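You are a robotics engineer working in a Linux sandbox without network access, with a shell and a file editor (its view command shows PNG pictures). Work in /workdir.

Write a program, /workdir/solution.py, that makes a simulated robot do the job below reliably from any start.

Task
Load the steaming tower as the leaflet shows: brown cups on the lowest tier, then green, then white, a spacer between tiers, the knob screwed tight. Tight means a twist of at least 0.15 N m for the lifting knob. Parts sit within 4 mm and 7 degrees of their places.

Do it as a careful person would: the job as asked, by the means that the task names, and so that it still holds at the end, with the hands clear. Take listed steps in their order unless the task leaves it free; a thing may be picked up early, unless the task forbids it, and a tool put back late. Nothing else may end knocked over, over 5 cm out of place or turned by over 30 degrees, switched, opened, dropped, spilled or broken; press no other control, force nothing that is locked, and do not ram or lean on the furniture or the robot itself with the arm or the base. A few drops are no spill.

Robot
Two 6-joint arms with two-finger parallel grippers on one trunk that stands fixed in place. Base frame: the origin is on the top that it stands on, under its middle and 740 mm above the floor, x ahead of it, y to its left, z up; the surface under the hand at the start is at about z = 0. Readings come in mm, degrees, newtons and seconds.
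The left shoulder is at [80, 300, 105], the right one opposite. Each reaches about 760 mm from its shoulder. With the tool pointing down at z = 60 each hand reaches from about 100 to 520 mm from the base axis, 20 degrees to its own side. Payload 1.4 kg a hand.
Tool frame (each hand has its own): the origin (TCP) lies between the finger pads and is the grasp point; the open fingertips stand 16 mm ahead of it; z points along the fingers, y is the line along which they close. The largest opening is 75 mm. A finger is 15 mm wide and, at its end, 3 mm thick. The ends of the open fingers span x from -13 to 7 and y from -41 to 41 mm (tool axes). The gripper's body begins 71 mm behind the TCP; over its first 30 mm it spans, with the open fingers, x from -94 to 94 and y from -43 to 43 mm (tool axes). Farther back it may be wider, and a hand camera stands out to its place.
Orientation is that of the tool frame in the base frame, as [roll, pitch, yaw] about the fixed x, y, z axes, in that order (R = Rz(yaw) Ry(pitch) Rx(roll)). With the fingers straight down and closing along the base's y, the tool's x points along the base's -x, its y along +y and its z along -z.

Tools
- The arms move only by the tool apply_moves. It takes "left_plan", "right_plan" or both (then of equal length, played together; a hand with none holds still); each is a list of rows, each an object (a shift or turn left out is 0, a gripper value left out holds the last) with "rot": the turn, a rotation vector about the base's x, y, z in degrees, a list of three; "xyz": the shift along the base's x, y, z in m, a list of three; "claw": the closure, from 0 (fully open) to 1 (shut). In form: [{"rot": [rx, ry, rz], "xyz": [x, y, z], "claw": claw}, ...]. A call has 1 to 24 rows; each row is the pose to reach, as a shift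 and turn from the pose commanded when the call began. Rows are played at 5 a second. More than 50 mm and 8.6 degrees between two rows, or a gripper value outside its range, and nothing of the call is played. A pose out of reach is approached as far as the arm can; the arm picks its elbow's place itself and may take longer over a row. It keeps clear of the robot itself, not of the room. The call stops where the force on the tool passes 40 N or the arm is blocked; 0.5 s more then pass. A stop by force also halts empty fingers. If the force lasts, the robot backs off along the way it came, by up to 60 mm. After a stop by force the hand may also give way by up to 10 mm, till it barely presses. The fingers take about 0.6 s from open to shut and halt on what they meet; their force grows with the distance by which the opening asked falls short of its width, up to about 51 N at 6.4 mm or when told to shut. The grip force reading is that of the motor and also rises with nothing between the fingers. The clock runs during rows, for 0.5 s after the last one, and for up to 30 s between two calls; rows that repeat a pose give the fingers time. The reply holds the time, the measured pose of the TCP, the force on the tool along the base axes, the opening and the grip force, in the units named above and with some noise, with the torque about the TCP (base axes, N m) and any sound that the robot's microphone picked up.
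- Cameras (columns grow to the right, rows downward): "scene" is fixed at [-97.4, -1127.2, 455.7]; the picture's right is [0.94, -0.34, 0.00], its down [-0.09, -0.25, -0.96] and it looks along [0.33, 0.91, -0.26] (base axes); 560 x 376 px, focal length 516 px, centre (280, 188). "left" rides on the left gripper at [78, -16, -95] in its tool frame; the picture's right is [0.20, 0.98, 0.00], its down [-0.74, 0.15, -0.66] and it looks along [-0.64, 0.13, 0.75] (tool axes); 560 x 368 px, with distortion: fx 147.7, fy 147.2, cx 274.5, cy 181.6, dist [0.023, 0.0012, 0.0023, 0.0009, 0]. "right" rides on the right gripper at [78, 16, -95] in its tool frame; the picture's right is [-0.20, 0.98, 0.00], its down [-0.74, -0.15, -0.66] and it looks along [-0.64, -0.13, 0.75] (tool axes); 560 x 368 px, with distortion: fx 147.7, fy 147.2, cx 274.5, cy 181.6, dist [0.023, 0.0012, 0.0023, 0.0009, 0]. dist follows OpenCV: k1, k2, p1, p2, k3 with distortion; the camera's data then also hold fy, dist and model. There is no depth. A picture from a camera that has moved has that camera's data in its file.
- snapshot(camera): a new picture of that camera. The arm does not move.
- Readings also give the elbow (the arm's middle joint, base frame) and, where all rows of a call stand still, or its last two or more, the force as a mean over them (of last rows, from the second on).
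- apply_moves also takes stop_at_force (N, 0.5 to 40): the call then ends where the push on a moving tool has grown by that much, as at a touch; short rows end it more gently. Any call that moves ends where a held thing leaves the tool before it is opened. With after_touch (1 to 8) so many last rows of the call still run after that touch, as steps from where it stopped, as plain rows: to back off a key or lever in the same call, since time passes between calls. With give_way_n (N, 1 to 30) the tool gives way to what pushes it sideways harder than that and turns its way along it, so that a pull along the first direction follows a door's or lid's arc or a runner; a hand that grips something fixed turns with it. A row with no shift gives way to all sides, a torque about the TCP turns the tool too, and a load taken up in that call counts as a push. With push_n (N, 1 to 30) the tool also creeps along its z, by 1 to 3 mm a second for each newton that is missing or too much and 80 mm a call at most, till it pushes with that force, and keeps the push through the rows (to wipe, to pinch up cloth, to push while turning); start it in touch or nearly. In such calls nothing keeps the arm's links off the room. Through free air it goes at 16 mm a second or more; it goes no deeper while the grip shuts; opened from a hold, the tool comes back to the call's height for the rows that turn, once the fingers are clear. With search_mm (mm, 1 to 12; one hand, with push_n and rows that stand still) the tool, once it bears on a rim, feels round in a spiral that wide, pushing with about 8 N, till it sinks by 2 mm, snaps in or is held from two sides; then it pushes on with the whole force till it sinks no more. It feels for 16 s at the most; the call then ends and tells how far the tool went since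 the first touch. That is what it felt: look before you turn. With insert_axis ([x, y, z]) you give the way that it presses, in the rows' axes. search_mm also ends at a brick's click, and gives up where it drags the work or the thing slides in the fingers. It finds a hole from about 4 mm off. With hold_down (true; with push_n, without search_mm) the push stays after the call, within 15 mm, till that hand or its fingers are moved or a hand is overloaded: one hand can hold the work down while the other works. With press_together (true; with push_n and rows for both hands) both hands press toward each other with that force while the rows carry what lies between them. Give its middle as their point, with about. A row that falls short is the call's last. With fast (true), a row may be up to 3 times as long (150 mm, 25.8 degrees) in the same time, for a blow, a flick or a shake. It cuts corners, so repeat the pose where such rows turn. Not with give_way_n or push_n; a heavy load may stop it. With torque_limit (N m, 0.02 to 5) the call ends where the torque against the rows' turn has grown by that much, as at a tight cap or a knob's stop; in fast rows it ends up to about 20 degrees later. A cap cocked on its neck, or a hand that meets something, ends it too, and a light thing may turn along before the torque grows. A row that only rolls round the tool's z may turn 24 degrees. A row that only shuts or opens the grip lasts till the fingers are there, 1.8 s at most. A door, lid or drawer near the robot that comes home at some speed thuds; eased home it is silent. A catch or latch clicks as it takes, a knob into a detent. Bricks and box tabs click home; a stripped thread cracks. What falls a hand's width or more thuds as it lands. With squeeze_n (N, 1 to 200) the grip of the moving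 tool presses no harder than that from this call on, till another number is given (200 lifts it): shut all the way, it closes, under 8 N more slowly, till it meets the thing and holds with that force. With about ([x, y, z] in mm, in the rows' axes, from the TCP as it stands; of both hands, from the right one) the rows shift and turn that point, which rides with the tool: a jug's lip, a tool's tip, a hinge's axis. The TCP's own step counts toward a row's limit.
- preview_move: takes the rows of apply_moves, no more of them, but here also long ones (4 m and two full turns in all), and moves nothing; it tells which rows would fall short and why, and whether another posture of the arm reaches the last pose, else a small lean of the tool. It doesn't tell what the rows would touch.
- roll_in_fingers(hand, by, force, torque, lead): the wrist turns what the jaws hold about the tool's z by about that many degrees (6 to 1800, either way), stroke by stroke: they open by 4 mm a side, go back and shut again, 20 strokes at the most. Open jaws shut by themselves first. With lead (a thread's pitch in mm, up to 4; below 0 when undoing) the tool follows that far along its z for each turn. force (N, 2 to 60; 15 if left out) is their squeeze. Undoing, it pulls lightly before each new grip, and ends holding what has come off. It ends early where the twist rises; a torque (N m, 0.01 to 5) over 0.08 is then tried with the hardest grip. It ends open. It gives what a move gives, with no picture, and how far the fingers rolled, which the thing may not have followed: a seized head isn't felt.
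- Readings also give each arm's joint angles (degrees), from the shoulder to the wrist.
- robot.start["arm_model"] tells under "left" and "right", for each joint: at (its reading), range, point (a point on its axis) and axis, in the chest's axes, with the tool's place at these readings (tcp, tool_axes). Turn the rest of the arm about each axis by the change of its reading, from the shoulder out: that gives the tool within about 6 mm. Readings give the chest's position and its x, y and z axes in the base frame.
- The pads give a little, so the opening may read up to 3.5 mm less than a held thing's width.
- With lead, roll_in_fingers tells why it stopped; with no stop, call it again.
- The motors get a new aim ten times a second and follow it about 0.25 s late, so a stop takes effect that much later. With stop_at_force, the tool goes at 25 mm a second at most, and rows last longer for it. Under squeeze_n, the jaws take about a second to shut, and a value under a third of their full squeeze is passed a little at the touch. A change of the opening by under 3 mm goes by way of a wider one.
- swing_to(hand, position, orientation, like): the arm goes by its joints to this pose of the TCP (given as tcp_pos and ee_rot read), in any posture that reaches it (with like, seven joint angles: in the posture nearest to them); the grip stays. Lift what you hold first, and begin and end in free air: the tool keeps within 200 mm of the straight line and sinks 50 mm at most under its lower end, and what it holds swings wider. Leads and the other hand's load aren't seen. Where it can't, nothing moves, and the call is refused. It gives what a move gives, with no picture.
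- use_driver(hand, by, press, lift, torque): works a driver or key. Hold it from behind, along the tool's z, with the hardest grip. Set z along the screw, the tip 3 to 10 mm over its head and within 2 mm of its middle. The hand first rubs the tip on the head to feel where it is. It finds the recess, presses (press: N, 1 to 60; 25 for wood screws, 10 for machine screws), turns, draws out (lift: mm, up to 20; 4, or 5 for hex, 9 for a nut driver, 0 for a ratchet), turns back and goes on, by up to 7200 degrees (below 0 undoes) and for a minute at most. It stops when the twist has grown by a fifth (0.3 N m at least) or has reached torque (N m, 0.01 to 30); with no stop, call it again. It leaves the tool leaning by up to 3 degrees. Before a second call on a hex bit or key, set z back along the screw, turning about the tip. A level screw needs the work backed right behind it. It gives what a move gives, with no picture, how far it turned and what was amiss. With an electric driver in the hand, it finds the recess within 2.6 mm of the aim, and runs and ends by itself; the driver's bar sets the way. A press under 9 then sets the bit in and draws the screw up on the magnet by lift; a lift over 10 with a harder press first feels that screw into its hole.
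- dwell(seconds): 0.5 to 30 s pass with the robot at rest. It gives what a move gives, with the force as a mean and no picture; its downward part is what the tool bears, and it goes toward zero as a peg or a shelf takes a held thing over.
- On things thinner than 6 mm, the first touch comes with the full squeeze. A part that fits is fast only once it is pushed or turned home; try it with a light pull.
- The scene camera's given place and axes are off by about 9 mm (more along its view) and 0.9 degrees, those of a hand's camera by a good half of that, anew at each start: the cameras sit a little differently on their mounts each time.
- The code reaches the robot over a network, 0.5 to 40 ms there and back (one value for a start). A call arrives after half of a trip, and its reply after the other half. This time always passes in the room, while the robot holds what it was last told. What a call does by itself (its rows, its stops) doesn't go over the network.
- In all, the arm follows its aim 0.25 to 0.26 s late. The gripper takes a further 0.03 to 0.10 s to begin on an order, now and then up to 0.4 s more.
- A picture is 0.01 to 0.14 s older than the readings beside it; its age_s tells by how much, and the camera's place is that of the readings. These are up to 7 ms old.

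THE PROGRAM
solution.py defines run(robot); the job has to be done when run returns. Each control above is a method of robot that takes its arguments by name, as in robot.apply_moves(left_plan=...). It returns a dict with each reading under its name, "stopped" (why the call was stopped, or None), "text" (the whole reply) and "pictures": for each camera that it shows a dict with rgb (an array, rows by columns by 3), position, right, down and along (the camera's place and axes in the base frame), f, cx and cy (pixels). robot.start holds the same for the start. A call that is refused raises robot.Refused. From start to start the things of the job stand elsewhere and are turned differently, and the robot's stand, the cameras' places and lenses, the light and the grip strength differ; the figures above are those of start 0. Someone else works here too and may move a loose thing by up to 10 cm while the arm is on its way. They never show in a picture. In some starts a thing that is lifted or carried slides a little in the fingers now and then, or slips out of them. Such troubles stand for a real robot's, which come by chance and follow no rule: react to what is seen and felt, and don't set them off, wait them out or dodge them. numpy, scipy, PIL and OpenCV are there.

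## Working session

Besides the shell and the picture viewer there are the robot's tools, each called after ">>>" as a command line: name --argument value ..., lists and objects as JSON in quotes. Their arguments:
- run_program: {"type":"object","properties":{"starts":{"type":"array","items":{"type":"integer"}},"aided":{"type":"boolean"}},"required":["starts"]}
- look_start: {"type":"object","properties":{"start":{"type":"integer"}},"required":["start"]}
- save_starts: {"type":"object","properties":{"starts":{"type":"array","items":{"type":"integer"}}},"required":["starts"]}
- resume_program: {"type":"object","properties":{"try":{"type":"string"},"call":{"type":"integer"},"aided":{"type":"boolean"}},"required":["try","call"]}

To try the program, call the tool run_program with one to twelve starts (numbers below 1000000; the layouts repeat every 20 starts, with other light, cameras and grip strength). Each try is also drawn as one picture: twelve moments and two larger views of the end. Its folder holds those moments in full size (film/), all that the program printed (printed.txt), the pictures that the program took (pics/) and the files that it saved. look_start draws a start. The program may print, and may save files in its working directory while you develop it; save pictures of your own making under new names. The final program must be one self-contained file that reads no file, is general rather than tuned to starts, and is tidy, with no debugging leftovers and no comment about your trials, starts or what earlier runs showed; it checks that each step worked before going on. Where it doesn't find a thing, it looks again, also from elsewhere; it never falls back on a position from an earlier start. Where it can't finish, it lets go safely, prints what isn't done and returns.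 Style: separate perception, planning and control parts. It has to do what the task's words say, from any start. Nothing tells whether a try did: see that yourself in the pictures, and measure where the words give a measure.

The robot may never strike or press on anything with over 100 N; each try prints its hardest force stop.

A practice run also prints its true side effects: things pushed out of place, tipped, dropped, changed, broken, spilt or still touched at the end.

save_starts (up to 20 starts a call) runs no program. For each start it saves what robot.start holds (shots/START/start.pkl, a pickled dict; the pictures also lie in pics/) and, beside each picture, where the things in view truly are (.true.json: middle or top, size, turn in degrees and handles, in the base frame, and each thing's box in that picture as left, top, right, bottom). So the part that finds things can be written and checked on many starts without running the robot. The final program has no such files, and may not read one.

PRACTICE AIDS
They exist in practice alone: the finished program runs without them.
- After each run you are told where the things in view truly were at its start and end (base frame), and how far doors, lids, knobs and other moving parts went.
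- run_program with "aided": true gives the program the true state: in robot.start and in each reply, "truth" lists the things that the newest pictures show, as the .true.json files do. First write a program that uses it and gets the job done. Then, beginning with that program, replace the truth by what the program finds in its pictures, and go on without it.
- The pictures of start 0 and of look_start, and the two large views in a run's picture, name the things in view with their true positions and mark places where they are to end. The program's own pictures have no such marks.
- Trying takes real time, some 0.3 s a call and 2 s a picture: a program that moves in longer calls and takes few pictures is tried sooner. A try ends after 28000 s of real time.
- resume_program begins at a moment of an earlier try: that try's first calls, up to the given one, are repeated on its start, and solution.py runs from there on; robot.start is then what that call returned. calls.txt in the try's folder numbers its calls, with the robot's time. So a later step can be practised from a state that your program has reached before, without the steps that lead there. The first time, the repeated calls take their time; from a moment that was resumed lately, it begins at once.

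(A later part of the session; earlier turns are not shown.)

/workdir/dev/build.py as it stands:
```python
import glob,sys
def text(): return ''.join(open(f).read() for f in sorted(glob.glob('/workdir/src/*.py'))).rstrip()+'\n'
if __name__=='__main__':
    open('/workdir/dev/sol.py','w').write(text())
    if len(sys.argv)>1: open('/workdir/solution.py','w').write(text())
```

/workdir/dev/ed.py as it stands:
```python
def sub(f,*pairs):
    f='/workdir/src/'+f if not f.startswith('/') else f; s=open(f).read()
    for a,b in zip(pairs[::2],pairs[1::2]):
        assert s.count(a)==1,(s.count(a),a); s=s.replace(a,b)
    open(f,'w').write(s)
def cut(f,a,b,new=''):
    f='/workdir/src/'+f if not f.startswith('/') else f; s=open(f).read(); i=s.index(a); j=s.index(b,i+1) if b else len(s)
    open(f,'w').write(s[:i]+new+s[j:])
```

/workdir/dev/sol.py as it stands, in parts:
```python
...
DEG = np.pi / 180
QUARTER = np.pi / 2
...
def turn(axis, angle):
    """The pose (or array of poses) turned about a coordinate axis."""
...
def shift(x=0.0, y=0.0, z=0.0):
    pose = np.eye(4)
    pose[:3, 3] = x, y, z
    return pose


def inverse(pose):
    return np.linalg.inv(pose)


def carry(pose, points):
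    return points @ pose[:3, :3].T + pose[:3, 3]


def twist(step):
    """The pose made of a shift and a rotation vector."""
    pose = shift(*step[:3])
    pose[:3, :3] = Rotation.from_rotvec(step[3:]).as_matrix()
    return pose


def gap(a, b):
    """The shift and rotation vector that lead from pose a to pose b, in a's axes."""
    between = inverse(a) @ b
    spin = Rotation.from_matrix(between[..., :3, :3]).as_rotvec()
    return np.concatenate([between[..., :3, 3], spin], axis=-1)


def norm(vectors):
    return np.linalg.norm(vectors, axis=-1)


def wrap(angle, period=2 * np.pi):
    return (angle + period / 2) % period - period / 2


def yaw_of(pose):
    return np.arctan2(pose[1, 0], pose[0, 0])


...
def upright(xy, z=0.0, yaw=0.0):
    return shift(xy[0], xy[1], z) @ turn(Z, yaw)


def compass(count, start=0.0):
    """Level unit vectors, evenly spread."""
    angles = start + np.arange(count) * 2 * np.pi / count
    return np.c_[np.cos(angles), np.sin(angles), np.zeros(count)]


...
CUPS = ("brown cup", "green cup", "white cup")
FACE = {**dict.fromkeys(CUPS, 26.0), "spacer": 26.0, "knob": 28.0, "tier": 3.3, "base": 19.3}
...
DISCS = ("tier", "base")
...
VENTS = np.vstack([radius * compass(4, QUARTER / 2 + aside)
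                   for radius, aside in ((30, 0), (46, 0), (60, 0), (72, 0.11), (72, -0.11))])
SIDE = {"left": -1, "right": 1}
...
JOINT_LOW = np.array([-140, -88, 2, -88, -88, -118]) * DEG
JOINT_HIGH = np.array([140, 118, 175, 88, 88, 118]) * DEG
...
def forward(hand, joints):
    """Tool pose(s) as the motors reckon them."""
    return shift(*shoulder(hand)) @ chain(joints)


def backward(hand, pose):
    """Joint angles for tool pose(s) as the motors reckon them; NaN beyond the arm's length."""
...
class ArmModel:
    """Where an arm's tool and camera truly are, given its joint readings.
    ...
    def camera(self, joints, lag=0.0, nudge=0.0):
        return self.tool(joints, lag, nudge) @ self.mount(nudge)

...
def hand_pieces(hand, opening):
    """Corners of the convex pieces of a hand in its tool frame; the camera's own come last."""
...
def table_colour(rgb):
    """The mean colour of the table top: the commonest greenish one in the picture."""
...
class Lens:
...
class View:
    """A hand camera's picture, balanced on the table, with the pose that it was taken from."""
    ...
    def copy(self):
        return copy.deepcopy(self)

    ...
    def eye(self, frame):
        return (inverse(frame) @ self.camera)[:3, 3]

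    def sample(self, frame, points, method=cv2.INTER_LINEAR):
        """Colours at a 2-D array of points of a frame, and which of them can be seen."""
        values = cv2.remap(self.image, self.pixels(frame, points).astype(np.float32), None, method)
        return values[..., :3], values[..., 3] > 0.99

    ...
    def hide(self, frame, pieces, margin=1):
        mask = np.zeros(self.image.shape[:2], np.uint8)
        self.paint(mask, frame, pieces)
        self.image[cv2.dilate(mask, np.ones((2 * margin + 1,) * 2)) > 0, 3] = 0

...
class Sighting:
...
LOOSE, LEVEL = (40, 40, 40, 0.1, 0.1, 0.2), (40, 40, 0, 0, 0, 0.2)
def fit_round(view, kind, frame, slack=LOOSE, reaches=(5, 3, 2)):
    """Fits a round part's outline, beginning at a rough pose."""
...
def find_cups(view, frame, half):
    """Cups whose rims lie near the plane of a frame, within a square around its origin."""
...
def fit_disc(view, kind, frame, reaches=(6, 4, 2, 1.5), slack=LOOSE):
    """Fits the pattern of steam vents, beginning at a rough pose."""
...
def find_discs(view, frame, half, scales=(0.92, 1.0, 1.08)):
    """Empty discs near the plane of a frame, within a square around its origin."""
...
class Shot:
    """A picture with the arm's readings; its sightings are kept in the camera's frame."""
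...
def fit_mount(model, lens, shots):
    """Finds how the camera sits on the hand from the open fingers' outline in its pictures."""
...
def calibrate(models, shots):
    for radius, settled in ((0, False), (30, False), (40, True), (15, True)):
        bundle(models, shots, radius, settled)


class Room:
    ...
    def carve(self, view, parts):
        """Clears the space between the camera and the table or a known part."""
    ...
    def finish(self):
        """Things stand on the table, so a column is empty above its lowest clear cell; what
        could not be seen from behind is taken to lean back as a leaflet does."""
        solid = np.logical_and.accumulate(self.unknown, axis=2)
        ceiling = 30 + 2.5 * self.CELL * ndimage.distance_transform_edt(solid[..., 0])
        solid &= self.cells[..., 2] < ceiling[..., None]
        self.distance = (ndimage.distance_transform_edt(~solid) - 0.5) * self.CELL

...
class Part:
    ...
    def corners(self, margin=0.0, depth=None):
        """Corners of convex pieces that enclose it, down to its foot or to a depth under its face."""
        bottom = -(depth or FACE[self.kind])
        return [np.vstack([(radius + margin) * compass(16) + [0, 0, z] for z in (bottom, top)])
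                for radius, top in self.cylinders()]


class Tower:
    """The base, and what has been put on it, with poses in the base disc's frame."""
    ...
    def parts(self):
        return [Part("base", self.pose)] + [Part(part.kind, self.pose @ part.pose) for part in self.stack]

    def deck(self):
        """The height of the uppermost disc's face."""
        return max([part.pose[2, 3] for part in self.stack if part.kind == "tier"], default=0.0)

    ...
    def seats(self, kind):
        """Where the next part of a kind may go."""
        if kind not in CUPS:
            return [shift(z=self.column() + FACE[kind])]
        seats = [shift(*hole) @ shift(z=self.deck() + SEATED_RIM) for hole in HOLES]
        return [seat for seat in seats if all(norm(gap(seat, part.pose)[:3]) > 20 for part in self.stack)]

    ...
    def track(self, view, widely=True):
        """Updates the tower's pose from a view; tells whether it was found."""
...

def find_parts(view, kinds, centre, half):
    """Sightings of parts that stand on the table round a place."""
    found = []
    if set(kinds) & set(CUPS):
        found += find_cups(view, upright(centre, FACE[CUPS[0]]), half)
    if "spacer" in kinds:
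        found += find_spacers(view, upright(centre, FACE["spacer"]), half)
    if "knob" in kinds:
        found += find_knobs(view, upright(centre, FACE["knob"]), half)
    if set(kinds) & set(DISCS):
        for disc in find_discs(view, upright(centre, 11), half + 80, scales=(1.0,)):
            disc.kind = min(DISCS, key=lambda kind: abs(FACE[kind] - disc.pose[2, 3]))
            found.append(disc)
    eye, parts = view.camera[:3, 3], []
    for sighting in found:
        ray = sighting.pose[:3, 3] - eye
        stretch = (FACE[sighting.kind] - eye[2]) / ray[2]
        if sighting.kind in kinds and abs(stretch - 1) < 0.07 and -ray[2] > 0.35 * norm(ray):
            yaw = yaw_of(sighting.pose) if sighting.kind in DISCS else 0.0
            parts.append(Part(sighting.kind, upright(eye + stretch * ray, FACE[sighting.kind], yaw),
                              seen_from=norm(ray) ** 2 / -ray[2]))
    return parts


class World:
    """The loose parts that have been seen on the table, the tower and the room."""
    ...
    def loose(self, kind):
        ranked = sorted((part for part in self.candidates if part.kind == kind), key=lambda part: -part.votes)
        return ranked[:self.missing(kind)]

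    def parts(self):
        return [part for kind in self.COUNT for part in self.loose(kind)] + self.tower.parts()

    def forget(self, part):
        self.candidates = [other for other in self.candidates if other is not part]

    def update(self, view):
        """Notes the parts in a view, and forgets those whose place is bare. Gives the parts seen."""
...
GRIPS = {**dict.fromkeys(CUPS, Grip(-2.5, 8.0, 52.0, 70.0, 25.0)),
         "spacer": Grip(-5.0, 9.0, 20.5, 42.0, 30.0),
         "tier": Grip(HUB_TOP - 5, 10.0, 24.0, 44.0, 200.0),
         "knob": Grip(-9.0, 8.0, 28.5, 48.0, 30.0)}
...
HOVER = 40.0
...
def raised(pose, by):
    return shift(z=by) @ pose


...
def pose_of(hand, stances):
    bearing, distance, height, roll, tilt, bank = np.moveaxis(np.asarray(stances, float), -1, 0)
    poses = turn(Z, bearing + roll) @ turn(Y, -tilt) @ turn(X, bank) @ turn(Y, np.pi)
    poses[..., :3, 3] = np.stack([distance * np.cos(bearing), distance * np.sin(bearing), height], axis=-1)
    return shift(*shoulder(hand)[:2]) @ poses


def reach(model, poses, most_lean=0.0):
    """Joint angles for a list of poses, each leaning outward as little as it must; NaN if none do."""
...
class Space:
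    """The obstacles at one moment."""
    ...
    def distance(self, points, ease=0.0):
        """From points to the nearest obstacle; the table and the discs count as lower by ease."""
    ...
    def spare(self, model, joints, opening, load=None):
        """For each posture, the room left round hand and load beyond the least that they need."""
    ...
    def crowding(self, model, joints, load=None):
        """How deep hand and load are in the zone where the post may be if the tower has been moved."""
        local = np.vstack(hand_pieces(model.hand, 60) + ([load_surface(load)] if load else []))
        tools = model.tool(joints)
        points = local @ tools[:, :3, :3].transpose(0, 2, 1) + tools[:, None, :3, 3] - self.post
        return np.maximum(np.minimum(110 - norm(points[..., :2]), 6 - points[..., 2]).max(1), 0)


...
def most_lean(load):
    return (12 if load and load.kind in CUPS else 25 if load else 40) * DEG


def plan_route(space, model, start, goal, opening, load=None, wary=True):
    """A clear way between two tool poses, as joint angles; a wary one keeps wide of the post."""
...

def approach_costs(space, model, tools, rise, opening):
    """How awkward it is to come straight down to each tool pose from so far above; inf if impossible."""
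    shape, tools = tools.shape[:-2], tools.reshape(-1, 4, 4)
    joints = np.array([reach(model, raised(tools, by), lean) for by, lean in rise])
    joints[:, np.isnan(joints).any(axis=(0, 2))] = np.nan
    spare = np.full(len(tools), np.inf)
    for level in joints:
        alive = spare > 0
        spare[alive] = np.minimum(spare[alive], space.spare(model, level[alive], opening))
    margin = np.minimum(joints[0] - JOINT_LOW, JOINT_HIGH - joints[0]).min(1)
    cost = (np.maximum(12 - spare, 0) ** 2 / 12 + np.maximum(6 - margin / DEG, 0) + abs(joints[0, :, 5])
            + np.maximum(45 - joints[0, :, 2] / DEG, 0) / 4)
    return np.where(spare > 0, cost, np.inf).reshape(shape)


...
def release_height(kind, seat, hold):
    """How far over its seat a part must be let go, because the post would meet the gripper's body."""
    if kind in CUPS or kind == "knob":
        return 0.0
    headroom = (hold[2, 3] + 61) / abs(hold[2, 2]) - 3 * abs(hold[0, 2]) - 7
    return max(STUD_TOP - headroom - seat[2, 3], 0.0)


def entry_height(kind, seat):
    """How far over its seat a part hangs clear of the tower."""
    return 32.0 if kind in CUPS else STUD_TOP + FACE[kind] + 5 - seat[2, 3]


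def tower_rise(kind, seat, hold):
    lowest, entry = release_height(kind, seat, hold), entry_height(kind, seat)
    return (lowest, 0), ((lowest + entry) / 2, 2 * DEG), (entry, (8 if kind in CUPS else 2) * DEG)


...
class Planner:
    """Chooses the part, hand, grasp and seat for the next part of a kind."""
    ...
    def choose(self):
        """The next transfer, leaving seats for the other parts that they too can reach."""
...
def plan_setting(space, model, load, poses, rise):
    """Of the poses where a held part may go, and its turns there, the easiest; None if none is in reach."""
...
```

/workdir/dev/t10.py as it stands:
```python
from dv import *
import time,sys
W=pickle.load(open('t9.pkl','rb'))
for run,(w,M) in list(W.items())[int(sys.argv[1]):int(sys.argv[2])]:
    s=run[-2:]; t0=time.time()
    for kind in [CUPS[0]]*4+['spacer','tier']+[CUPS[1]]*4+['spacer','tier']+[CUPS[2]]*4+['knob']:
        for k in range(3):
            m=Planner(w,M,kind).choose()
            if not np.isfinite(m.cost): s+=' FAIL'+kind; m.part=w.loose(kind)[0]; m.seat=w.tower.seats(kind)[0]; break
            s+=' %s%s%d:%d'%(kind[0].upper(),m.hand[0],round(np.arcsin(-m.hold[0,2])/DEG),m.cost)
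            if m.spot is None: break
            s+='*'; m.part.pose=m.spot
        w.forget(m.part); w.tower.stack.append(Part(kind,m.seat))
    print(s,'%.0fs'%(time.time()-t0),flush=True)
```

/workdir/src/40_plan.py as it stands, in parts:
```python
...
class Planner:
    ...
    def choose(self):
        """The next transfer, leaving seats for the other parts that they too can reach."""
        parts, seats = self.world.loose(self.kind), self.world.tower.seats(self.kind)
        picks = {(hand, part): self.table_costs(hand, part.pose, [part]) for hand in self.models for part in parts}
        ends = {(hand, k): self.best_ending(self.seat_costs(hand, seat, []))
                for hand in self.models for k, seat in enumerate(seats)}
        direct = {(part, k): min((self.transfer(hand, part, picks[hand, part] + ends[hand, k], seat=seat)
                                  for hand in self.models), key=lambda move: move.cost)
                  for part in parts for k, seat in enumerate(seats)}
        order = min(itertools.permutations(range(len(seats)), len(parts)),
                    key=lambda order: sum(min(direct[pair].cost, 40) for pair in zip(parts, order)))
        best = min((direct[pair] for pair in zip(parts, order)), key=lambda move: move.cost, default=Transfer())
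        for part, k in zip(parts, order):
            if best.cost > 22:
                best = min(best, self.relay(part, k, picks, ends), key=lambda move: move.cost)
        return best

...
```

```bash
cd /workdir/dev; python - <<'E'
from ed import *
sub('40_plan.py','''        order = min(itertools.permutations(range(len(seats)), len(parts)),
                    key=lambda order: sum(min(direct[pair].cost, 40) for pair in zip(parts, order)))
''','''        order = min(itertools.permutations(range(len(seats)), len(parts)), default=[0] * len(parts),
                    key=lambda order: sum(min(direct[pair].cost, 40) for pair in zip(parts, order)))
''')
E
python build.py; wc -l ../src/*; export OMP_NUM_THREADS=1 OPENBLAS_NUM_THREADS=1; timeout 550 python t10.py 0 5 & timeout 550 python t10.py 5 10; wait
```

```text
  150 ../src/10_head.py
   64 ../src/15_model.py
  313 ../src/20_view.py
  323 ../src/30_calib.py
  319 ../src/40_plan.py
 1169 total
28 Bl0:7 Br0:8 Bl20:10 Br15:10 Sl15:7 Tl25:8 Gl10:8 Gl15:8 Gr20:9 Gr20:10 Sl10:3 Tl5:5 Wl0:6 Wl0:6 Wl5:7 Wr15:8 Kl5:3 15s
20 Bl0:6 Br0:6 Br0:7 Br0:7 Sl15:7 Tl0:8 Gr0:6 Gr0:7 Gr15:8 Gr15:8 Sl5:2 Tl5:5 Wr0:6 Wl0:6 Wr5:7 Wr0:7 Kl5:2 17s
31 Bl0:6 Br0:6 Br0:7 Br0:7 Sr15:7 Tl25:8 Gr0:6 Gr5:7 Gr0:7 Gr0:8 Sr10:2 Tl5:4 Wr5:7 Wr0:7 Wr10:7 Wr0:8 Kl10:3 15s
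22 Br0:6 Br0:6 Br0:7 Br0:7 Sr15:7 Tr25:8 Gr0:6 Gr0:7 Gr0:8 Gr10:8 Sr10:2 Tl20:7 Wr0:7 Wr0:6 Wr0:7 Wr0:7 Kr5:2 13s
24 Br0:6 Br5:7 Br0:7 Br0:8 Sr15:7 Tr25:8 Gr0:7 Gr5:7 Gr0:8 Gr20:10 Sr10:2 Tl15:6 Wr0:7 Wr10:7 Wr10:7 Wr0:8 Kr10:3 12s
34 Bl0:6 Br5:7 Br0:7 Br10:8 Sl15:7 Tl25:8 Gl0:6 Gr0:8 Gr10:8 Gr30:12 Sl10:2 Tl5:5 Wl0:7 Wr5:7 Wr20:10 Wr-5:10 Kl5:5 13s
26 Bl0:6 Br0:7 Br10:8 Br15:9 Sl15:7 Tl25:8 Gr5:7 Gr5:8 Gr15:9 Gr20:10 Sl5:4 Tl5:5 Wl0:6 Wl0:7 Wl10:7 Wr10:7 Kl5:2 13s
36 Br0:6 Br0:7 Bl10:7 Br0:7 Sl15:6 Tl25:8 Gr0:6 Gr0:7 Gr10:8 Gr5:9 Sr5:2 Tl15:6 Wr0:7 Wr5:7 Wr5:7 Wr0:8 Kr0:5 14s
27 Br0:6 Br0:7 Br0:7 Br0:8 Sr15:7 Tr25:8 Gr0:6 Gr0:7 Gr0:8 Gr25:11 Sr10:2 Tr15:5 Wr0:6 Wr0:7 Wr5:7 Wr0:8 Kr-10:11 11s
38 Br0:6 Br0:7 Br0:7 Br0:8 Sr15:7 Tl25:8 Gr0:6 Gr0:6 Gr5:9 Gr20:11 Sr10:2 Tl15:6 Wr5:7 Wr0:7 Wr5:7 Wr0:8 Kl20:4 13s
```

```bash
cd /workdir; wc -l src/*
ls runs | tail -3
```

```text
  150 src/10_head.py
   64 src/15_model.py
  313 src/20_view.py
  323 src/30_calib.py
  319 src/40_plan.py
 1169 total
006_start34
006_start36
006_start38
```

```bash
cd /workdir/dev; cat > ../src/50_control.py <<'E'

# ======================================================================================
# Control
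# ======================================================================================


class Hitch(Exception):
    """A step did not work out; it can be tried again after a new look."""


class Arm:
    """Moves one arm along joint paths, leading each joint by what friction holds it back."""

    TRAIL = np.array([0.35, 0.95, 1.05, 0.8, 0.55, 0.75]) * DEG
    FULL_OPENING, ROWS, ROW_SHIFT, ROW_TURN = 75.0, 24, 48.0, 8.4 * DEG

    def __init__(self, robot, hand):
        self.robot, self.hand = robot, hand
        self.read(robot.start)
        self.aim = self.joints.copy()
        self.aim_known = False
        self.model = ArmModel(hand, self.joints)
        self.load = None        # the held part, with its pose in the tool frame

    def read(self, reply):
        pose = shift(*reply[f"{self.hand}_tcp_pos"])
        pose[:3, :3] = Rotation.from_euler("xyz", reply[f"{self.hand}_ee_rot"], degrees=True).as_matrix()
        self.joints = backward(self.hand, pose)
        self.opening = reply[f"{self.hand}_width"]
        self.reply = reply

    @property
    def tool(self):
        return self.model.tool(self.joints, self.joints - self.aim)

    def swing(self, aim):
        """Goes to joint angles through free air, which also makes the commanded pose known."""
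        pose = forward(self.hand, aim)
        angles = Rotation.from_matrix(pose[:3, :3]).as_euler("xyz", degrees=True)
        self.read(self.robot.swing_to(hand=self.hand, position=pose[:3, 3].tolist(), orientation=angles.tolist()))
        self.aim, self.aim_known = aim.copy(), not self.reply["stopped"]

    def play(self, aims, opening=None, **options):
        start, poses = forward(self.hand, self.aim), forward(self.hand, np.array(aims))
        spins = Rotation.from_matrix(poses[:, :3, :3] @ start[:3, :3].T).as_rotvec(degrees=True)
        rows = [{"xyz": ((pose - start)[:3, 3] / 1000).tolist(), "rot": spin.tolist()}
                for pose, spin in zip(poses, spins)]
        if opening is not None:
            for row, width in zip(rows, np.broadcast_to(opening, len(rows))):
                row["claw"] = float(np.clip(1 - width / self.FULL_OPENING, 0, 1))
        self.read(self.robot.apply_moves(**{f"{self.hand}_plan": rows}, **options))
        self.aim = np.array(aims[-1])
        if self.reply["stopped"] or "out of reach" in self.reply["text"]:
            self.aim, self.aim_known = self.joints.copy(), False
            raise Hitch(self.reply["stopped"] or "a pose was out of reach")

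    def leads(self, joints):
        """How far the command must be ahead of each step of a path."""
        lead = self.aim - self.joints
        kept = np.clip(abs(lead), 0.8 * self.TRAIL, 3 * self.TRAIL)
        leads = []
        for k, step in enumerate(np.diff(joints, axis=0, prepend=[self.joints])):
            fresh = min(abs(joints[k] - self.joints).max() / (60 * DEG), 1)
            same_way = kept + fresh * (self.TRAIL - kept)
            ahead = self.aim > self.joints
            lead = np.clip(lead + 12 * step, -np.where(ahead, self.TRAIL, same_way),
                           np.where(ahead, same_way, self.TRAIL))
            leads.append(lead)
        return np.array(leads)

    def follow(self, path, pace=1.0):
        """Moves along a joint path, easing in and out, and comes to rest."""
        path = np.vstack([self.joints, path])
        if np.isnan(path).any():
            raise Hitch("a pose is out of reach")
        poses = forward(self.hand, path)
        along = np.r_[0, np.cumsum(self.strides(poses) + 1e-9)]
        for count in range(int(1.3 * along[-1] / pace) + 1, self.ROWS - 1):
            speed = np.minimum(np.minimum(np.arange(count) + 1, np.arange(count)[::-1] + 0.4), 3)
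            stops = along[-1] * np.cumsum(speed) / speed.sum()
            joints = np.array([np.interp(stops, along, angles) for angles in path.T]).T
            aims = np.clip(joints + self.leads(joints), JOINT_LOW, JOINT_HIGH)
            if self.strides(forward(self.hand, np.vstack([self.aim, aims]))).max() < 1:
                return self.play([*aims, aims[-1], aims[-1]])
        middle = np.array([np.interp(along[-1] / 2, along, angles) for angles in path.T])
        self.follow([*path[1:][along[1:] < along[-1] / 2], middle], pace)
        self.follow(path[along > along[-1] / 2], pace)

    def strides(self, poses):
        """The steps between poses, in rows of the greatest length."""
        steps = gap(poses[:-1], poses[1:])
        return np.maximum(norm(steps[:, :3]) / self.ROW_SHIFT, norm(steps[:, 3:]) / self.ROW_TURN)

    def posture(self, pose, point, lean):
        """Joint angles that bring a point of the tool frame to where it is at a pose.

        Wrist joints that are nearly right are left alone, as they only move in jerks."""
        joints = reach(self.model, pose[None], lean)[0]
        if np.isnan(joints).any():
            raise Hitch("a pose is out of reach")
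        joints[3:] = np.where(abs(joints - self.joints) < 0.5 * DEG, self.joints, joints)[3:]
        for _ in range(2):
            lag = -self.leads(joints[None])[0]
            places = (self.model.tool(joints + 1e-4 * np.eye(4, 6, -1), lag) @ np.r_[point, 1])[:, :3]
            joints[:3] += np.linalg.solve((places[1:] - places[0]).T / 1e-4, carry(pose, point) - places[0])
        return joints

    def glide(self, pose, pace=0.25, lean=3 * DEG):
        """Moves straight to a tool pose; gives how far the held part or the TCP ends from its place."""
        point = self.load.pose[:3, 3] if self.load else np.zeros(3)
        step = gap(self.tool, pose)
        shares = np.linspace(0, 1, int(norm(step[:3]) / 8) + 2)[1:]
        path = reach(self.model, np.array([self.tool @ twist(share * step) for share in shares]), 40 * DEG)
        self.follow([*path[:-1], self.posture(pose, point, lean)], pace)
        return carry(self.tool, point) - carry(pose, point)

    def settle(self, pose, within, tries=4, lean=3 * DEG):
        """Glides to a pose and corrects until the miss is small."""
        for _ in range(tries):
            miss = self.glide(pose, lean=lean)
            if norm(miss * [1, 1, 0.6]) < within and abs(yaw_of(self.tool @ inverse(pose))) < 2 * within * DEG:
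                break
        return miss

    def rise(self, by):
        self.glide(raised(self.tool, by), pace=0.3, lean=most_lean(self.load))

    def open(self, opening):
        """Opens the jaws gently, or sets their width."""
        self.load = None
        if abs(opening - self.opening) > 3:
            self.play([self.aim] * 2, opening)

    def close(self, squeeze):
        self.play([self.aim] * 3, 0.0, squeeze_n=squeeze)

    def shoot(self):
        picture = self.robot.snapshot(camera=self.hand)["pictures"][self.hand]
        return Shot(self.hand, picture["rgb"], self.joints, self.joints - self.aim, self.opening)

E
cat > ../src/60_job.py <<'E'

# ======================================================================================
# The job
# ======================================================================================

LEAFLET = ([CUPS[0]] * 4 + ["spacer", "tier"] + [CUPS[1]] * 4 + ["spacer", "tier"] + [CUPS[2]] * 4 + ["knob"])

# Looks over the table: bearing (toward the other arm), distance and roll of the hand.
SURVEY = ((-60, 260, -75), (-25, 260, -75), (10, 260, -75), (45, 260, -75), (60, 370, 0), (30, 370, 0),
          (0, 370, 0), (-30, 370, 0), (-10, 280, 75), (25, 280, 75), (60, 280, 75), (40, 215, 0), (-5, 215, 0))
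PARK = (-50, 215, 0)
SURVEY_HEIGHT = 185.0


def lookout(hand, bearing, distance, roll):
    return pose_of(hand, [bearing * DEG * SIDE[hand], distance, SURVEY_HEIGHT, roll * DEG * SIDE[hand], 0, 0])


class Job:
    def __init__(self, robot):
        self.arms = {hand: Arm(robot, hand) for hand in SIDE}
        self.models = {hand: arm.model for hand, arm in self.arms.items()}
        self.lenses = {hand: Lens(robot.start["pictures"][hand]) for hand in SIDE}
        self.tables = {}
        self.world = World()
        self.active = None

    # ---- Looking

    def view(self, shot):
        model = self.models[shot.hand]
        view = View(shot.rgb, self.lenses[shot.hand], self.tables[shot.hand], model.camera(shot.joints, shot.lag))
        view.hide(model.tool(shot.joints, shot.lag), hand_pieces(shot.hand, shot.opening)[:-2])
        return view

    def look(self, arm):
        return self.view(arm.shoot())

    def survey(self):
        """Looks over the table with both hands, calibrates the arms and maps the parts and the room."""
        shots = []
        for hand, arm in self.arms.items():
            arm.swing(reach(arm.model, raised(arm.tool, SURVEY_HEIGHT - arm.tool[2, 3])[None], 40 * DEG)[0])
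        for hand, arm in self.arms.items():
            for stance in (*SURVEY, PARK):
                arm.follow(reach(arm.model, lookout(hand, *stance)[None], 40 * DEG))
                shots.append(arm.shoot())
            self.tables[hand] = np.median([table_colour(shot.rgb) for shot in shots if shot.hand == hand], axis=0)
        for first_pass in (True, False):
            for shot in shots:
                shot.sightings = find_landmarks(self.view(shot))
            calibrate(self.models, shots)
            for hand in self.arms if first_pass else ():
                fit_mount(self.models[hand], self.lenses[hand], [shot for shot in shots if shot.hand == hand])
        views = [self.view(shot) for shot in shots]
        for view in views:
            self.world.update(view)
        self.world.tower = Tower(self.world.loose("base")[0].pose)
        for view in views:
            self.world.room.carve(view, self.world.parts())
        self.world.room.finish()

    def check_load(self, arm):
        """Measures how the held part lies in the fingers. Gives the view, with that part masked."""
        view, load = self.look(arm), arm.load
        if arm.opening < GRIPS[load.kind].width - 9:
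            arm.load = None
            raise Hitch(f"the {load.kind} has left the fingers")
        pose = fit_held(view, load.kind, arm.tool @ load.pose)
        if pose is not None:
            load.pose = inverse(arm.tool) @ pose
        view.hide(arm.tool @ load.pose, load.corners())
        return view

    def find_tower(self, arm, view):
        """Finds the tower in a view, or else from other places nearby."""
        tower, tried = self.world.tower, [arm.tool]
        while not tower.track(view):
            if len(tried) > 4:
                raise Hitch("the tower is not in view")
            tried.append(plan_viewpoint(Space(self.world), arm.model, view, tower, tried, arm.opening, arm.load))
            self.travel(arm, tried[-1])
            view = self.check_load(arm) if arm.load else self.look(arm)

    # ---- Moving

    def travel(self, arm, goal, wary=True):
        """Takes the hand through free air, after parking the other arm."""
        if self.active not in (None, arm):
            self.travel(self.active, lookout(self.active.hand, *PARK))
        self.active = arm
        if not arm.aim_known:
            arm.swing(arm.joints)
        route = plan_route(Space(self.world), arm.model, arm.tool, goal, arm.opening, arm.load, wary)
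        if route is None:
            raise Hitch("no clear way was found")
        arm.follow(route, 0.8 if arm.load else 1.0)

    def overlook(self, arm, pose):
        """The lowest pose over a given one that is safe even if the tower has been moved."""
        poses = np.array([raised(pose, by) for by in range(0, 150, 10)])
        joints = reach(arm.model, poses, most_lean(arm.load))
        valid = np.isfinite(joints).all(1)
        if not valid.any():
            raise Hitch("a pose is out of reach")
        return poses[valid][Space(self.world).crowding(arm.model, joints[valid], arm.load).argmin()]

    # ---- Picking up

    def confirm(self, arm, part):
        """Looks at a part again; it and the tower must be where the plan had them."""
        before = np.array([part.pose[:3, 3], self.world.tower.pose[:3, 3]])
        if part not in self.world.update(self.look(arm)):
            part.votes //= 3
            raise Hitch(f"the {part.kind} is not where it was")
        if norm(before - [part.pose[:3, 3], self.world.tower.pose[:3, 3]]).max() > 8:
            raise Hitch(f"the {part.kind} or the tower has moved")

    def pick(self, arm, part, hold):
        grip, yaw = GRIPS[part.kind], yaw_of(part.pose)

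        def grasp():
            return part.pose @ turn(Z, yaw + wrap(yaw_of(part.pose) - yaw, QUARTER) - yaw_of(part.pose)) @ inverse(hold)

        arm.open(grip.opening)
        self.travel(arm, self.overlook(arm, raised(grasp(), HOVER)))
        self.confirm(arm, part)
        if arm.tool[2, 3] > grasp()[2, 3] + HOVER + 15:
            self.travel(arm, raised(grasp(), HOVER), wary=False)
            self.confirm(arm, part)
        arm.settle(raised(grasp(), 16), 2.0)
        arm.settle(grasp(), 0.8)
        pose = fit_standing(self.look(arm), part.kind, grasp() @ hold)
        if pose is None or norm((pose - arm.tool @ hold)[:3, 3]) > 3.5:
            raise Hitch(f"the {part.kind} is not between the fingers")
        arm.close(grip.squeeze)
        if abs(arm.opening - grip.width + 1) > 4.5:
            raise Hitch(f"the fingers missed the {part.kind}")
        self.world.forget(part)
        arm.load = Part(part.kind, inverse(arm.tool) @ pose)
        arm.load.pose[1, 3] = 0
        arm.rise(HOVER + 5)
        self.check_load(arm)

    # ---- Putting down

    def bring(self, arm, seats):
        """Carries the held part to just over a seat. Gives that seat, turned as the part will be."""
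        tower, load = self.world.tower, arm.load
        for _ in range(4):
            planned = tower.pose
            choice = plan_setting(Space(self.world), arm.model, load, [planned @ seat for seat in seats],
                                  tower_rise(load.kind, seats[0], load.pose))
            if choice is None:
                raise Hitch("the seat is out of reach with this grasp")
            seat = seats[choice[0]] @ turn(Z, choice[1])

            def entry():
                return raised(tower.pose @ seat, entry_height(load.kind, seat)) @ inverse(load.pose)

            self.travel(arm, self.overlook(arm, raised(entry(), 8)))
            self.find_tower(arm, self.check_load(arm))
            if norm(((tower.pose - planned) @ seat)[:3, 3]) < 8:
                if norm((arm.tool - entry())[:2, 3]) > 12:
                    self.travel(arm, raised(entry(), 10), wary=False)
                arm.settle(entry(), 1.0, lean=10 * DEG)
                return seat
        raise Hitch("the tower keeps moving")

    def place(self, arm, seats):
        tower, load = self.world.tower, arm.load
        seat = self.bring(arm, seats)
        entry, lowest = entry_height(load.kind, seat), release_height(load.kind, seat, load.pose)

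        def over(height):
            return raised(tower.pose @ seat, height) @ inverse(load.pose)

        tower.track(self.check_load(arm), widely=False)
        if load.kind in CUPS:
            arm.settle(over(8), 0.8)
            arm.settle(over(0.5), 0.8, tries=2)
        elif load.kind == "knob":
            arm.settle(over(entry - 2), 0.4, tries=6)
            return self.screw(arm, over, entry)
        else:
            arm.settle(over(entry - 2), 0.4, tries=6)
            for height in (entry - 10, entry - 18, entry - 26, entry - 34):
                arm.glide(over(height))
                self.look(arm)
            arm.glide(over(lowest + 0.5))
        self.look(arm)
        arm.open(GRIPS[load.kind].width + 12)
        arm.glide(over(entry if load.kind in CUPS else entry - 10), pace=0.4, lean=15 * DEG)
        tower.stack.append(Part(load.kind, seat))
        self.world.update(self.look(arm))

    def screw(self, arm, over, entry):
        self.world.tower.stack.append(Part("knob", np.eye(4)))

    def add(self, kind):
        """Puts one more part of a kind on the tower."""
        for _ in range(3):
            move = Planner(self.world, self.models, kind).choose()
            if not np.isfinite(move.cost):
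                return False
            arm = self.arms[move.hand]
            try:
                self.pick(arm, move.part, move.hold)
                self.place(arm, sorted(self.world.tower.seats(kind), key=lambda seat: abs(seat - move.seat).sum()))
                return True
            except Hitch as hitch:
                print(f"{kind}: {hitch}")
                if arm.load:
                    return False
                arm.open(GRIPS[kind].opening)
                arm.rise(max(80 - arm.tool[2, 3], 0))
                self.world.update(self.look(arm))
        return False


def run(robot):
    job = Job(robot)
    job.survey()
    for kind in LEAFLET:
        if not job.add(kind):
            print("Not done:", kind)
            return
E
python - <<'E'
from ed import *
sub('30_calib.py','def find_parts(','''def find_landmarks(view):
    """Cups and discs in the camera's frame, found without trusting the camera's pose."""
    centre = carry(view.camera, np.array([0, 0, 120.0]))
    found = find_cups(view, upright(centre, FACE[CUPS[0]]), 380) + find_discs(view, upright(centre, 11), 420)
    return [Sighting(s.kind, inverse(view.camera) @ s.pose, s.information, s.share) for s in found]


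def fit_standing(view, kind, pose):
    """The exact pose of a part that stands upright near a pose, or None."""
    fit = fit_disc(view, kind, pose, slack=LEVEL) if kind in DISCS else fit_round(view, kind, pose, LEVEL, (3, 2))
    return fit.pose if fit and fit.share > 0.35 else None


def fit_held(view, kind, pose):
    """The exact pose of a held part near a pose, or None. Small parts show no tilt."""
    if kind in DISCS:
        fit = fit_disc(view, kind, pose)
    else:
        fit = fit_round(view, kind, pose, (3, 3, 1, 0.03, 0.03, 0) if kind in CUPS else LEVEL, (3, 2, 1.5))
    return fit.pose if fit and fit.share > 0.35 else None


def find_parts(''')
cut('40_plan.py','def approach_costs','def approach_costs' if 0 else '    """How awkward','''def plan_viewpoint(space, model, view, tower, tried, opening, load):
    """A pose near the first one tried from where the camera sees the tower past hand and load."""
    poses = np.array([shift(*way) @ tried[0] for far in (70, 130, 170, 210) for way in far * compass(16)])
    poses[:, 2, 3] = max(tried[0][2, 3], 165)
    joints = reach(model, poses, most_lean(load))
    view, best, least = copy.copy(view), tried[0], np.inf
    for k in np.flatnonzero(space.spare(model, joints, opening, load) > 2):
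        view.camera = model.camera(joints[k])
        vents = view.sample(tower.pose @ shift(z=tower.deck()), VENTS[None])[1].sum()
        apart = [norm((poses[k] - pose)[:2, 3]) for pose in tried]
        cost = apart[0] + norm(view.eye(tower.pose)[:2]) - 25 * min(vents, 16)
        if min(apart) > 60 and cost < least:
            best, least = poses[k], cost
    return best


def approach_costs(space, model, tools, rise, opening):
''')
E
cat > wrap.py <<'E'
"""Dev only: logs calls, pictures and the program's state."""
import pickle,time,copy,functools,traceback,numpy as np,cv2,sol
from sol import *
np.set_printoptions(precision=1,suppress=True,linewidth=220)
class Proxy:
    def __init__(s,r): s.r=r; s.start=r.start; s.Refused=r.Refused; s.n=0; s.f=open('calls.pkl','wb'); s.truth=r.start.get('truth'); s.t=0; pickle.dump(('start',{},dict(r.start)),s.f)
    def __getattr__(s,name):
        def call(**kw):
            r=getattr(s.r,name)(**kw); s.n+=1; s.t=r.get('time_s',s.t)
            if name=='snapshot': s.truth=r.get('truth')
            pickle.dump((name,kw,dict(r)),s.f); s.f.flush()
            for l in r['text'].split('\n'):
                if 'sound' in l.lower() or 'heard' in l.lower(): say('SOUND',l)
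            return r
        return call
P=None;LOG=None;JOB=None
def say(*a): print('[%d %.0f]'%(P.n,P.t),*a,file=LOG,flush=True)
def v6(T): return np.r_[T[:3,3],Rotation.from_matrix(T[:3,:3]).as_rotvec(degrees=True)]
def hook(o,name,after=None,before=None):
    f=getattr(o,name,None)
    if f is None: return
    def g(*a,**k):
        b=before(*a,**k) if before else None
        try: r=f(*a,**k)
        except Hitch as e:
            if not hasattr(e,'said'): say('HITCH in',name,e); e.said=1
            raise
        if after: after(r,b,*a,**k)
        return r
    setattr(o,name,g)
def freeze(job):
    j=copy.copy(job); j.arms={h:copy.copy(a) for h,a in job.arms.items()}
    for a in j.arms.values(): a.robot=None; a.reply={k:v for k,v in a.reply.items() if k!='pictures'}
    j.active=job.active and j.arms[job.active.hand]; j.world=copy.copy(job.world); j.world.room=None; j.robot=None
    return j
def install(robot,log='log.txt'):
    global P,LOG
    P=robot if hasattr(robot,'replay') else Proxy(robot); LOG=open(log,'w'); looks=open('looks.pkl','wb')
    def looked(v,b,job,arm):
        tag=[f.name for f in traceback.extract_stack() if f.filename.endswith('sol.py')][2:]
        pickle.dump(dict(n=P.n,shot=arm.last_shot,tag='/'.join(tag),job=freeze(job),truth=P.truth),looks); looks.flush()
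    hook(Arm,'shoot',lambda r,b,a:setattr(a,'last_shot',r)); hook(Job,'look',looked)
    def surveyed(r,b,job):
        room=copy.copy(job.world.room); room.cells=room.unknown=None; room.distance=room.distance.astype(np.float32); pickle.dump(room,open('room.pkl','wb')); say('tower',v6(job.world.tower.pose),{k:len(job.world.loose(k)) for k in World.COUNT})
    hook(Job,'survey',surveyed)
    hook(Planner,'choose',lambda m,b,p:say('PLAN',p.kind,m.hand,'cost %.0f'%m.cost,m.part and m.part.pose[:2,3],m.hold is not None and 'tilt %d'%round(np.arcsin(-m.hold[0,2])/DEG),'seat',None if m.seat is None else m.seat[:3,3],'spot',None if m.spot is None else m.spot[:2,3]))
    hook(Arm,'glide',lambda r,b,a,pose,*x,**k:say('  glide z%.1f'%pose[2,3],'miss',r,v6(a.tool@inverse(pose))[3:],'F',np.array(a.reply.get(a.hand+'_mean force',0)),'w',a.opening))
    hook(Arm,'close',lambda r,b,a,*x:say('  closed',a.opening,a.reply[a.hand+'_grasp_force']))
    hook(Job,'check_load',lambda r,b,j,a:say('  hold',a.load.pose[:3,3],'d',(a.load.pose-b)[:3,3],v6(a.load.pose@inverse(b))[3:],'w',a.opening),lambda j,a:a.load.pose.copy())
    hook(Tower,'track',lambda r,b,t,*x,**k:say('  track',r,np.r_[(t.pose-b)[:2,3],wrap(yaw_of(t.pose)-yaw_of(b))/DEG]),lambda t,*x,**k:t.pose.copy())
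    for n in ('travel','pick','place','bring','confirm','screw','set_down'): hook(Job,n)
    return P
E
cat > ../solution.py <<'E'
import sys; sys.path.insert(0,'/workdir/dev')
import wrap, sol
def run(robot): sol.run(wrap.install(robot))
E
cp ../solution.py devsol.py; python build.py; python -c "import wrap"
```

```text
(no output)
```

>>> run_program --starts '[41,42,43]' --aided true

```text
start 41: the program crashed; ended at 83 s after 58 calls; force stops 0; side effects: none; picture: runs/007_start41/film.png
truly, at the start (base frame, mm): tower base middle [303.0, -155.0, 66.0], turned -91.0 degrees; bean cake cup middle [335.0, -467.0, 13.0], turned 145.0 degrees; bean cake cup middle [173.0, -255.0, 13.0], turned -102.0 degrees; bean cake cup middle [501.0, -377.0, 13.0], turned 2.0 degrees; bean cake cup middle [417.0, -382.0, 13.0], turned -121.0 degrees; tier spacer middle [308.0, -8.0, 13.0], turned -63.0 degrees; cup tier middle [437.0, 49.0, 9.0], turned -80.0 degrees; pandan cake cup middle [201.0, -448.0, 13.0], turned 29.0 degrees; pandan cake cup middle [499.0, -297.0, 13.0], turned -27.0 degrees; pandan cake cup middle [329.0, -382.0, 13.0], turned 94.0 degrees; pandan cake cup middle [515.0, -488.0, 13.0], turned 31.0 degrees; tier spacer middle [220.0, -37.0, 13.0], turned -100.0 degrees; cup tier middle [198.0, 160.0, 9.0], turned -97.0 degrees; shrimp cake cup middle [423.0, -468.0, 13.0], turned -71.0 degrees; shrimp cake cup middle [335.0, -297.0, 13.0], turned 51.0 degrees; shrimp cake cup middle [201.0, -342.0, 13.0], turned -96.0 degrees
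truly, at the end (base frame, mm): tower base middle [303.0, -155.0, 66.0], turned -91.0 degrees; bean cake cup middle [335.0, -467.0, 13.0], turned 145.0 degrees; bean cake cup middle [173.0, -255.0, 13.0], turned -102.0 degrees; bean cake cup middle [501.0, -377.0, 13.0], turned 2.0 degrees; bean cake cup middle [417.0, -382.0, 13.0], turned -121.0 degrees; tier spacer middle [308.0, -8.0, 13.0], turned -63.0 degrees; cup tier middle [437.0, 49.0, 9.0], turned -80.0 degrees; pandan cake cup middle [201.0, -448.0, 13.0], turned 29.0 degrees; pandan cake cup middle [499.0, -297.0, 13.0], turned -27.0 degrees; pandan cake cup middle [329.0, -382.0, 13.0], turned 94.0 degrees; pandan cake cup middle [515.0, -488.0, 13.0], turned 31.0 degrees; tier spacer middle [220.0, -37.0, 13.0], turned -100.0 degrees; cup tier middle [198.0, 160.0, 9.0], turned -97.0 degrees; shrimp cake cup middle [423.0, -468.0, 13.0], turned -71.0 degrees; shrimp cake cup middle [335.0, -297.0, 13.0], turned 51.0 degrees; shrimp cake cup middle [201.0, -342.0, 13.0], turned -96.0 degrees
Traceback (most recent call last):
  File "solution.py", line 3, in run
    def run(robot): sol.run(wrap.install(robot))
                    ~~~~~~~^^^^^^^^^^^^^^^^^^^^^
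  File "/workdir/dev/sol.py", line 1570, in run
    job.survey()
    ~~~~~~~~~~^^
  File "/workdir/dev/wrap.py", line 28, in g
    if after: after(r,b,*a,**k)
              ~~~~~^^^^^^^^^^^^
  File "/workdir/dev/wrap.py", line 44, in surveyed
    room=copy.copy(job.world.room); room.cells=room.unknown=None; room.distance=room.distance.astype(np.float32); pickle.dump(room,open('room.pkl','wb')); say('tower',v6(job.world.tower.pose),{k:len(job.world.loose(k)) for k in World.COUNT})
                                                                                                                                                           ~~~^^^^^^^^^^^^^^^^^^^^^^^^^^^^^^^^^^^^^^^^^^^^^^^^^^^^^^^^^^^^^^^^^^^^^^^^^^^^^^^^^^^
  File "/workdir/dev/wrap.py", line 17, in say
    def say(*a): print('[%d %.0f]'%(P.n,P.t),*a,file=LOG,flush=True)
                       ~~~~~~~~~~~^~~~~~~~~~
TypeError: %d format: a real number is required, not function

start 42: the program crashed; ended at 84 s after 58 calls; force stops 0; side effects: none; picture: runs/007_start42/film.png
truly, at the start (base frame, mm): tower base middle [212.0, -154.0, 66.0], turned 93.0 degrees; bean cake cup middle [335.0, -467.0, 13.0], turned 145.0 degrees; bean cake cup middle [353.0, -199.0, 13.0], turned -99.0 degrees; bean cake cup middle [499.0, -380.0, 13.0], turned 20.0 degrees; bean cake cup middle [417.0, -382.0, 13.0], turned -121.0 degrees; tier spacer middle [254.0, -41.0, 13.0], turned -91.0 degrees; cup tier middle [401.0, -35.0, 9.0], turned -92.0 degrees; pandan cake cup middle [147.0, -453.0, 13.0], turned -25.0 degrees; pandan cake cup middle [499.0, -297.0, 13.0], turned -27.0 degrees; pandan cake cup middle [337.0, -387.0, 13.0], turned 95.0 degrees; pandan cake cup middle [512.0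, -508.0, 13.0], turned 87.0 degrees; tier spacer middle [180.0, 33.0, 13.0], turned -82.0 degrees; cup tier middle [423.0, 208.0, 9.0], turned 31.0 degrees; shrimp cake cup middle [428.0, -493.0, 13.0], turned -56.0 degrees; shrimp cake cup middle [252.0, -291.0, 13.0], turned 31.0 degrees; shrimp cake cup middle [159.0, -365.0, 13.0], turned -72.0 degrees
truly, at the end (base frame, mm): tower base middle [212.0, -154.0, 66.0], turned 93.0 degrees; bean cake cup middle [335.0, -467.0, 13.0], turned 145.0 degrees; bean cake cup middle [353.0, -199.0, 13.0], turned -99.0 degrees; bean cake cup middle [499.0, -380.0, 13.0], turned 20.0 degrees; bean cake cup middle [417.0, -382.0, 13.0], turned -121.0 degrees; tier spacer middle [254.0, -41.0, 13.0], turned -91.0 degrees; cup tier middle [401.0, -35.0, 9.0], turned -92.0 degrees; pandan cake cup middle [147.0, -453.0, 13.0], turned -25.0 degrees; pandan cake cup middle [499.0, -297.0, 13.0], turned -27.0 degrees; pandan cake cup middle [337.0, -387.0, 13.0], turned 95.0 degrees; pandan cake cup middle [512.0, -508.0, 13.0], turned 87.0 degrees; tier spacer middle [180.0, 33.0, 13.0], turned -82.0 degrees; cup tier middle [423.0, 208.0, 9.0], turned 31.0 degrees; shrimp cake cup middle [428.0, -493.0, 13.0], turned -56.0 degrees; shrimp cake cup middle [252.0, -291.0, 13.0], turned 31.0 degrees; shrimp cake cup middle [159.0, -365.0, 13.0], turned -72.0 degrees
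Traceback (most recent call last):
  File "solution.py", line 3, in run
    def run(robot): sol.run(wrap.install(robot))
                    ~~~~~~~^^^^^^^^^^^^^^^^^^^^^
  File "/workdir/dev/sol.py", line 1570, in run
    job.survey()
    ~~~~~~~~~~^^
  File "/workdir/dev/wrap.py", line 28, in g
    if after: after(r,b,*a,**k)
              ~~~~~^^^^^^^^^^^^
  File "/workdir/dev/wrap.py", line 44, in surveyed
    room=copy.copy(job.world.room); room.cells=room.unknown=None; room.distance=room.distance.astype(np.float32); pickle.dump(room,open('room.pkl','wb')); say('tower',v6(job.world.tower.pose),{k:len(job.world.loose(k)) for k in World.COUNT})
                                                                                                                                                           ~~~^^^^^^^^^^^^^^^^^^^^^^^^^^^^^^^^^^^^^^^^^^^^^^^^^^^^^^^^^^^^^^^^^^^^^^^^^^^^^^^^^^^
  File "/workdir/dev/wrap.py", line 17, in say
    def say(*a): print('[%d %.0f]'%(P.n,P.t),*a,file=LOG,flush=True)
                       ~~~~~~~~~~~^~~~~~~~~~
TypeError: %d format: a real number is required, not function

start 43: the program crashed; ended at 83 s after 58 calls; force stops 0; side effects: none; picture: runs/007_start43/film.png
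truly, at the start (base frame, mm): tower base middle [322.0, -53.0, 66.0], turned -89.0 degrees; bean cake cup middle [335.0, -367.0, 13.0], turned 145.0 degrees; bean cake cup middle [499.0, -280.0, 13.0], turned 20.0 degrees; bean cake cup middle [417.0, -282.0, 13.0], turned -121.0 degrees; tier spacer middle [216.0, 72.0, 13.0], turned -56.0 degrees; cup tier middle [408.0, 151.0, 9.0], turned -73.0 degrees; pandan cake cup middle [149.0, -346.0, 13.0], turned -9.0 degrees; pandan cake cup middle [499.0, -197.0, 13.0], turned -27.0 degrees; pandan cake cup middle [335.0, -280.0, 13.0], turned 98.0 degrees; pandan cake cup middle [532.0, -390.0, 13.0], turned 44.0 degrees; tier spacer middle [258.0, 148.0, 13.0], turned -55.0 degrees; cup tier middle [293.0, 367.0, 9.0], turned 2.0 degrees; shrimp cake cup middle [424.0, -400.0, 13.0], turned -98.0 degrees; shrimp cake cup middle [335.0, -197.0, 13.0], turned 51.0 degrees; shrimp cake cup middle [245.0, -304.0, 13.0], turned -44.0 degrees; shrimp cake cup middle [417.0, -195.0, 13.0], turned -168.0 degrees
truly, at the end (base frame, mm): tower base middle [322.0, -53.0, 66.0], turned -89.0 degrees; bean cake cup middle [335.0, -367.0, 13.0], turned 145.0 degrees; bean cake cup middle [499.0, -280.0, 13.0], turned 20.0 degrees; bean cake cup middle [417.0, -282.0, 13.0], turned -121.0 degrees; tier spacer middle [216.0, 72.0, 13.0], turned -56.0 degrees; cup tier middle [408.0, 151.0, 9.0], turned -73.0 degrees; pandan cake cup middle [149.0, -346.0, 13.0], turned -9.0 degrees; pandan cake cup middle [499.0, -197.0, 13.0], turned -27.0 degrees; pandan cake cup middle [335.0, -280.0, 13.0], turned 98.0 degrees; pandan cake cup middle [532.0, -390.0, 13.0], turned 44.0 degrees; tier spacer middle [258.0, 148.0, 13.0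], turned -55.0 degrees; cup tier middle [293.0, 367.0, 9.0], turned 2.0 degrees; shrimp cake cup middle [424.0, -400.0, 13.0], turned -98.0 degrees; shrimp cake cup middle [335.0, -197.0, 13.0], turned 51.0 degrees; shrimp cake cup middle [245.0, -304.0, 13.0], turned -44.0 degrees; shrimp cake cup middle [417.0, -195.0, 13.0], turned -168.0 degrees
Traceback (most recent call last):
  File "solution.py", line 3, in run
    def run(robot): sol.run(wrap.install(robot))
                    ~~~~~~~^^^^^^^^^^^^^^^^^^^^^
  File "/workdir/dev/sol.py", line 1570, in run
    job.survey()
    ~~~~~~~~~~^^
  File "/workdir/dev/wrap.py", line 28, in g
    if after: after(r,b,*a,**k)
              ~~~~~^^^^^^^^^^^^
  File "/workdir/dev/wrap.py", line 44, in surveyed
    room=copy.copy(job.world.room); room.cells=room.unknown=None; room.distance=room.distance.astype(np.float32); pickle.dump(room,open('room.pkl','wb')); say('tower',v6(job.world.tower.pose),{k:len(job.world.loose(k)) for k in World.COUNT})
                                                                                                                                                           ~~~^^^^^^^^^^^^^^^^^^^^^^^^^^^^^^^^^^^^^^^^^^^^^^^^^^^^^^^^^^^^^^^^^^^^^^^^^^^^^^^^^^^
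  File "/workdir/dev/wrap.py", line 17, in say
    def say(*a): print('[%d %.0f]'%(P.n,P.t),*a,file=LOG,flush=True)
                       ~~~~~~~~~~~^~~~~~~~~~
TypeError: %d format: a real number is required, not function
```

```bash
cd /workdir/dev; python - <<'E'
from ed import *
sub('/workdir/dev/wrap.py',"hasattr(robot,'replay')","type(robot).__name__=='Replay'")
E
cat > devsol.py <<'E'
import sys, traceback; sys.path.insert(0,'/workdir/dev')
import wrap, sol
def run(robot):
    try: sol.run(wrap.install(robot))
    except Exception as e:
        wrap.LOG.write(traceback.format_exc()); wrap.LOG.flush(); raise SystemExit('crash: %r'%e)
E
cp devsol.py ../solution.py
```

```text
(no output)
```

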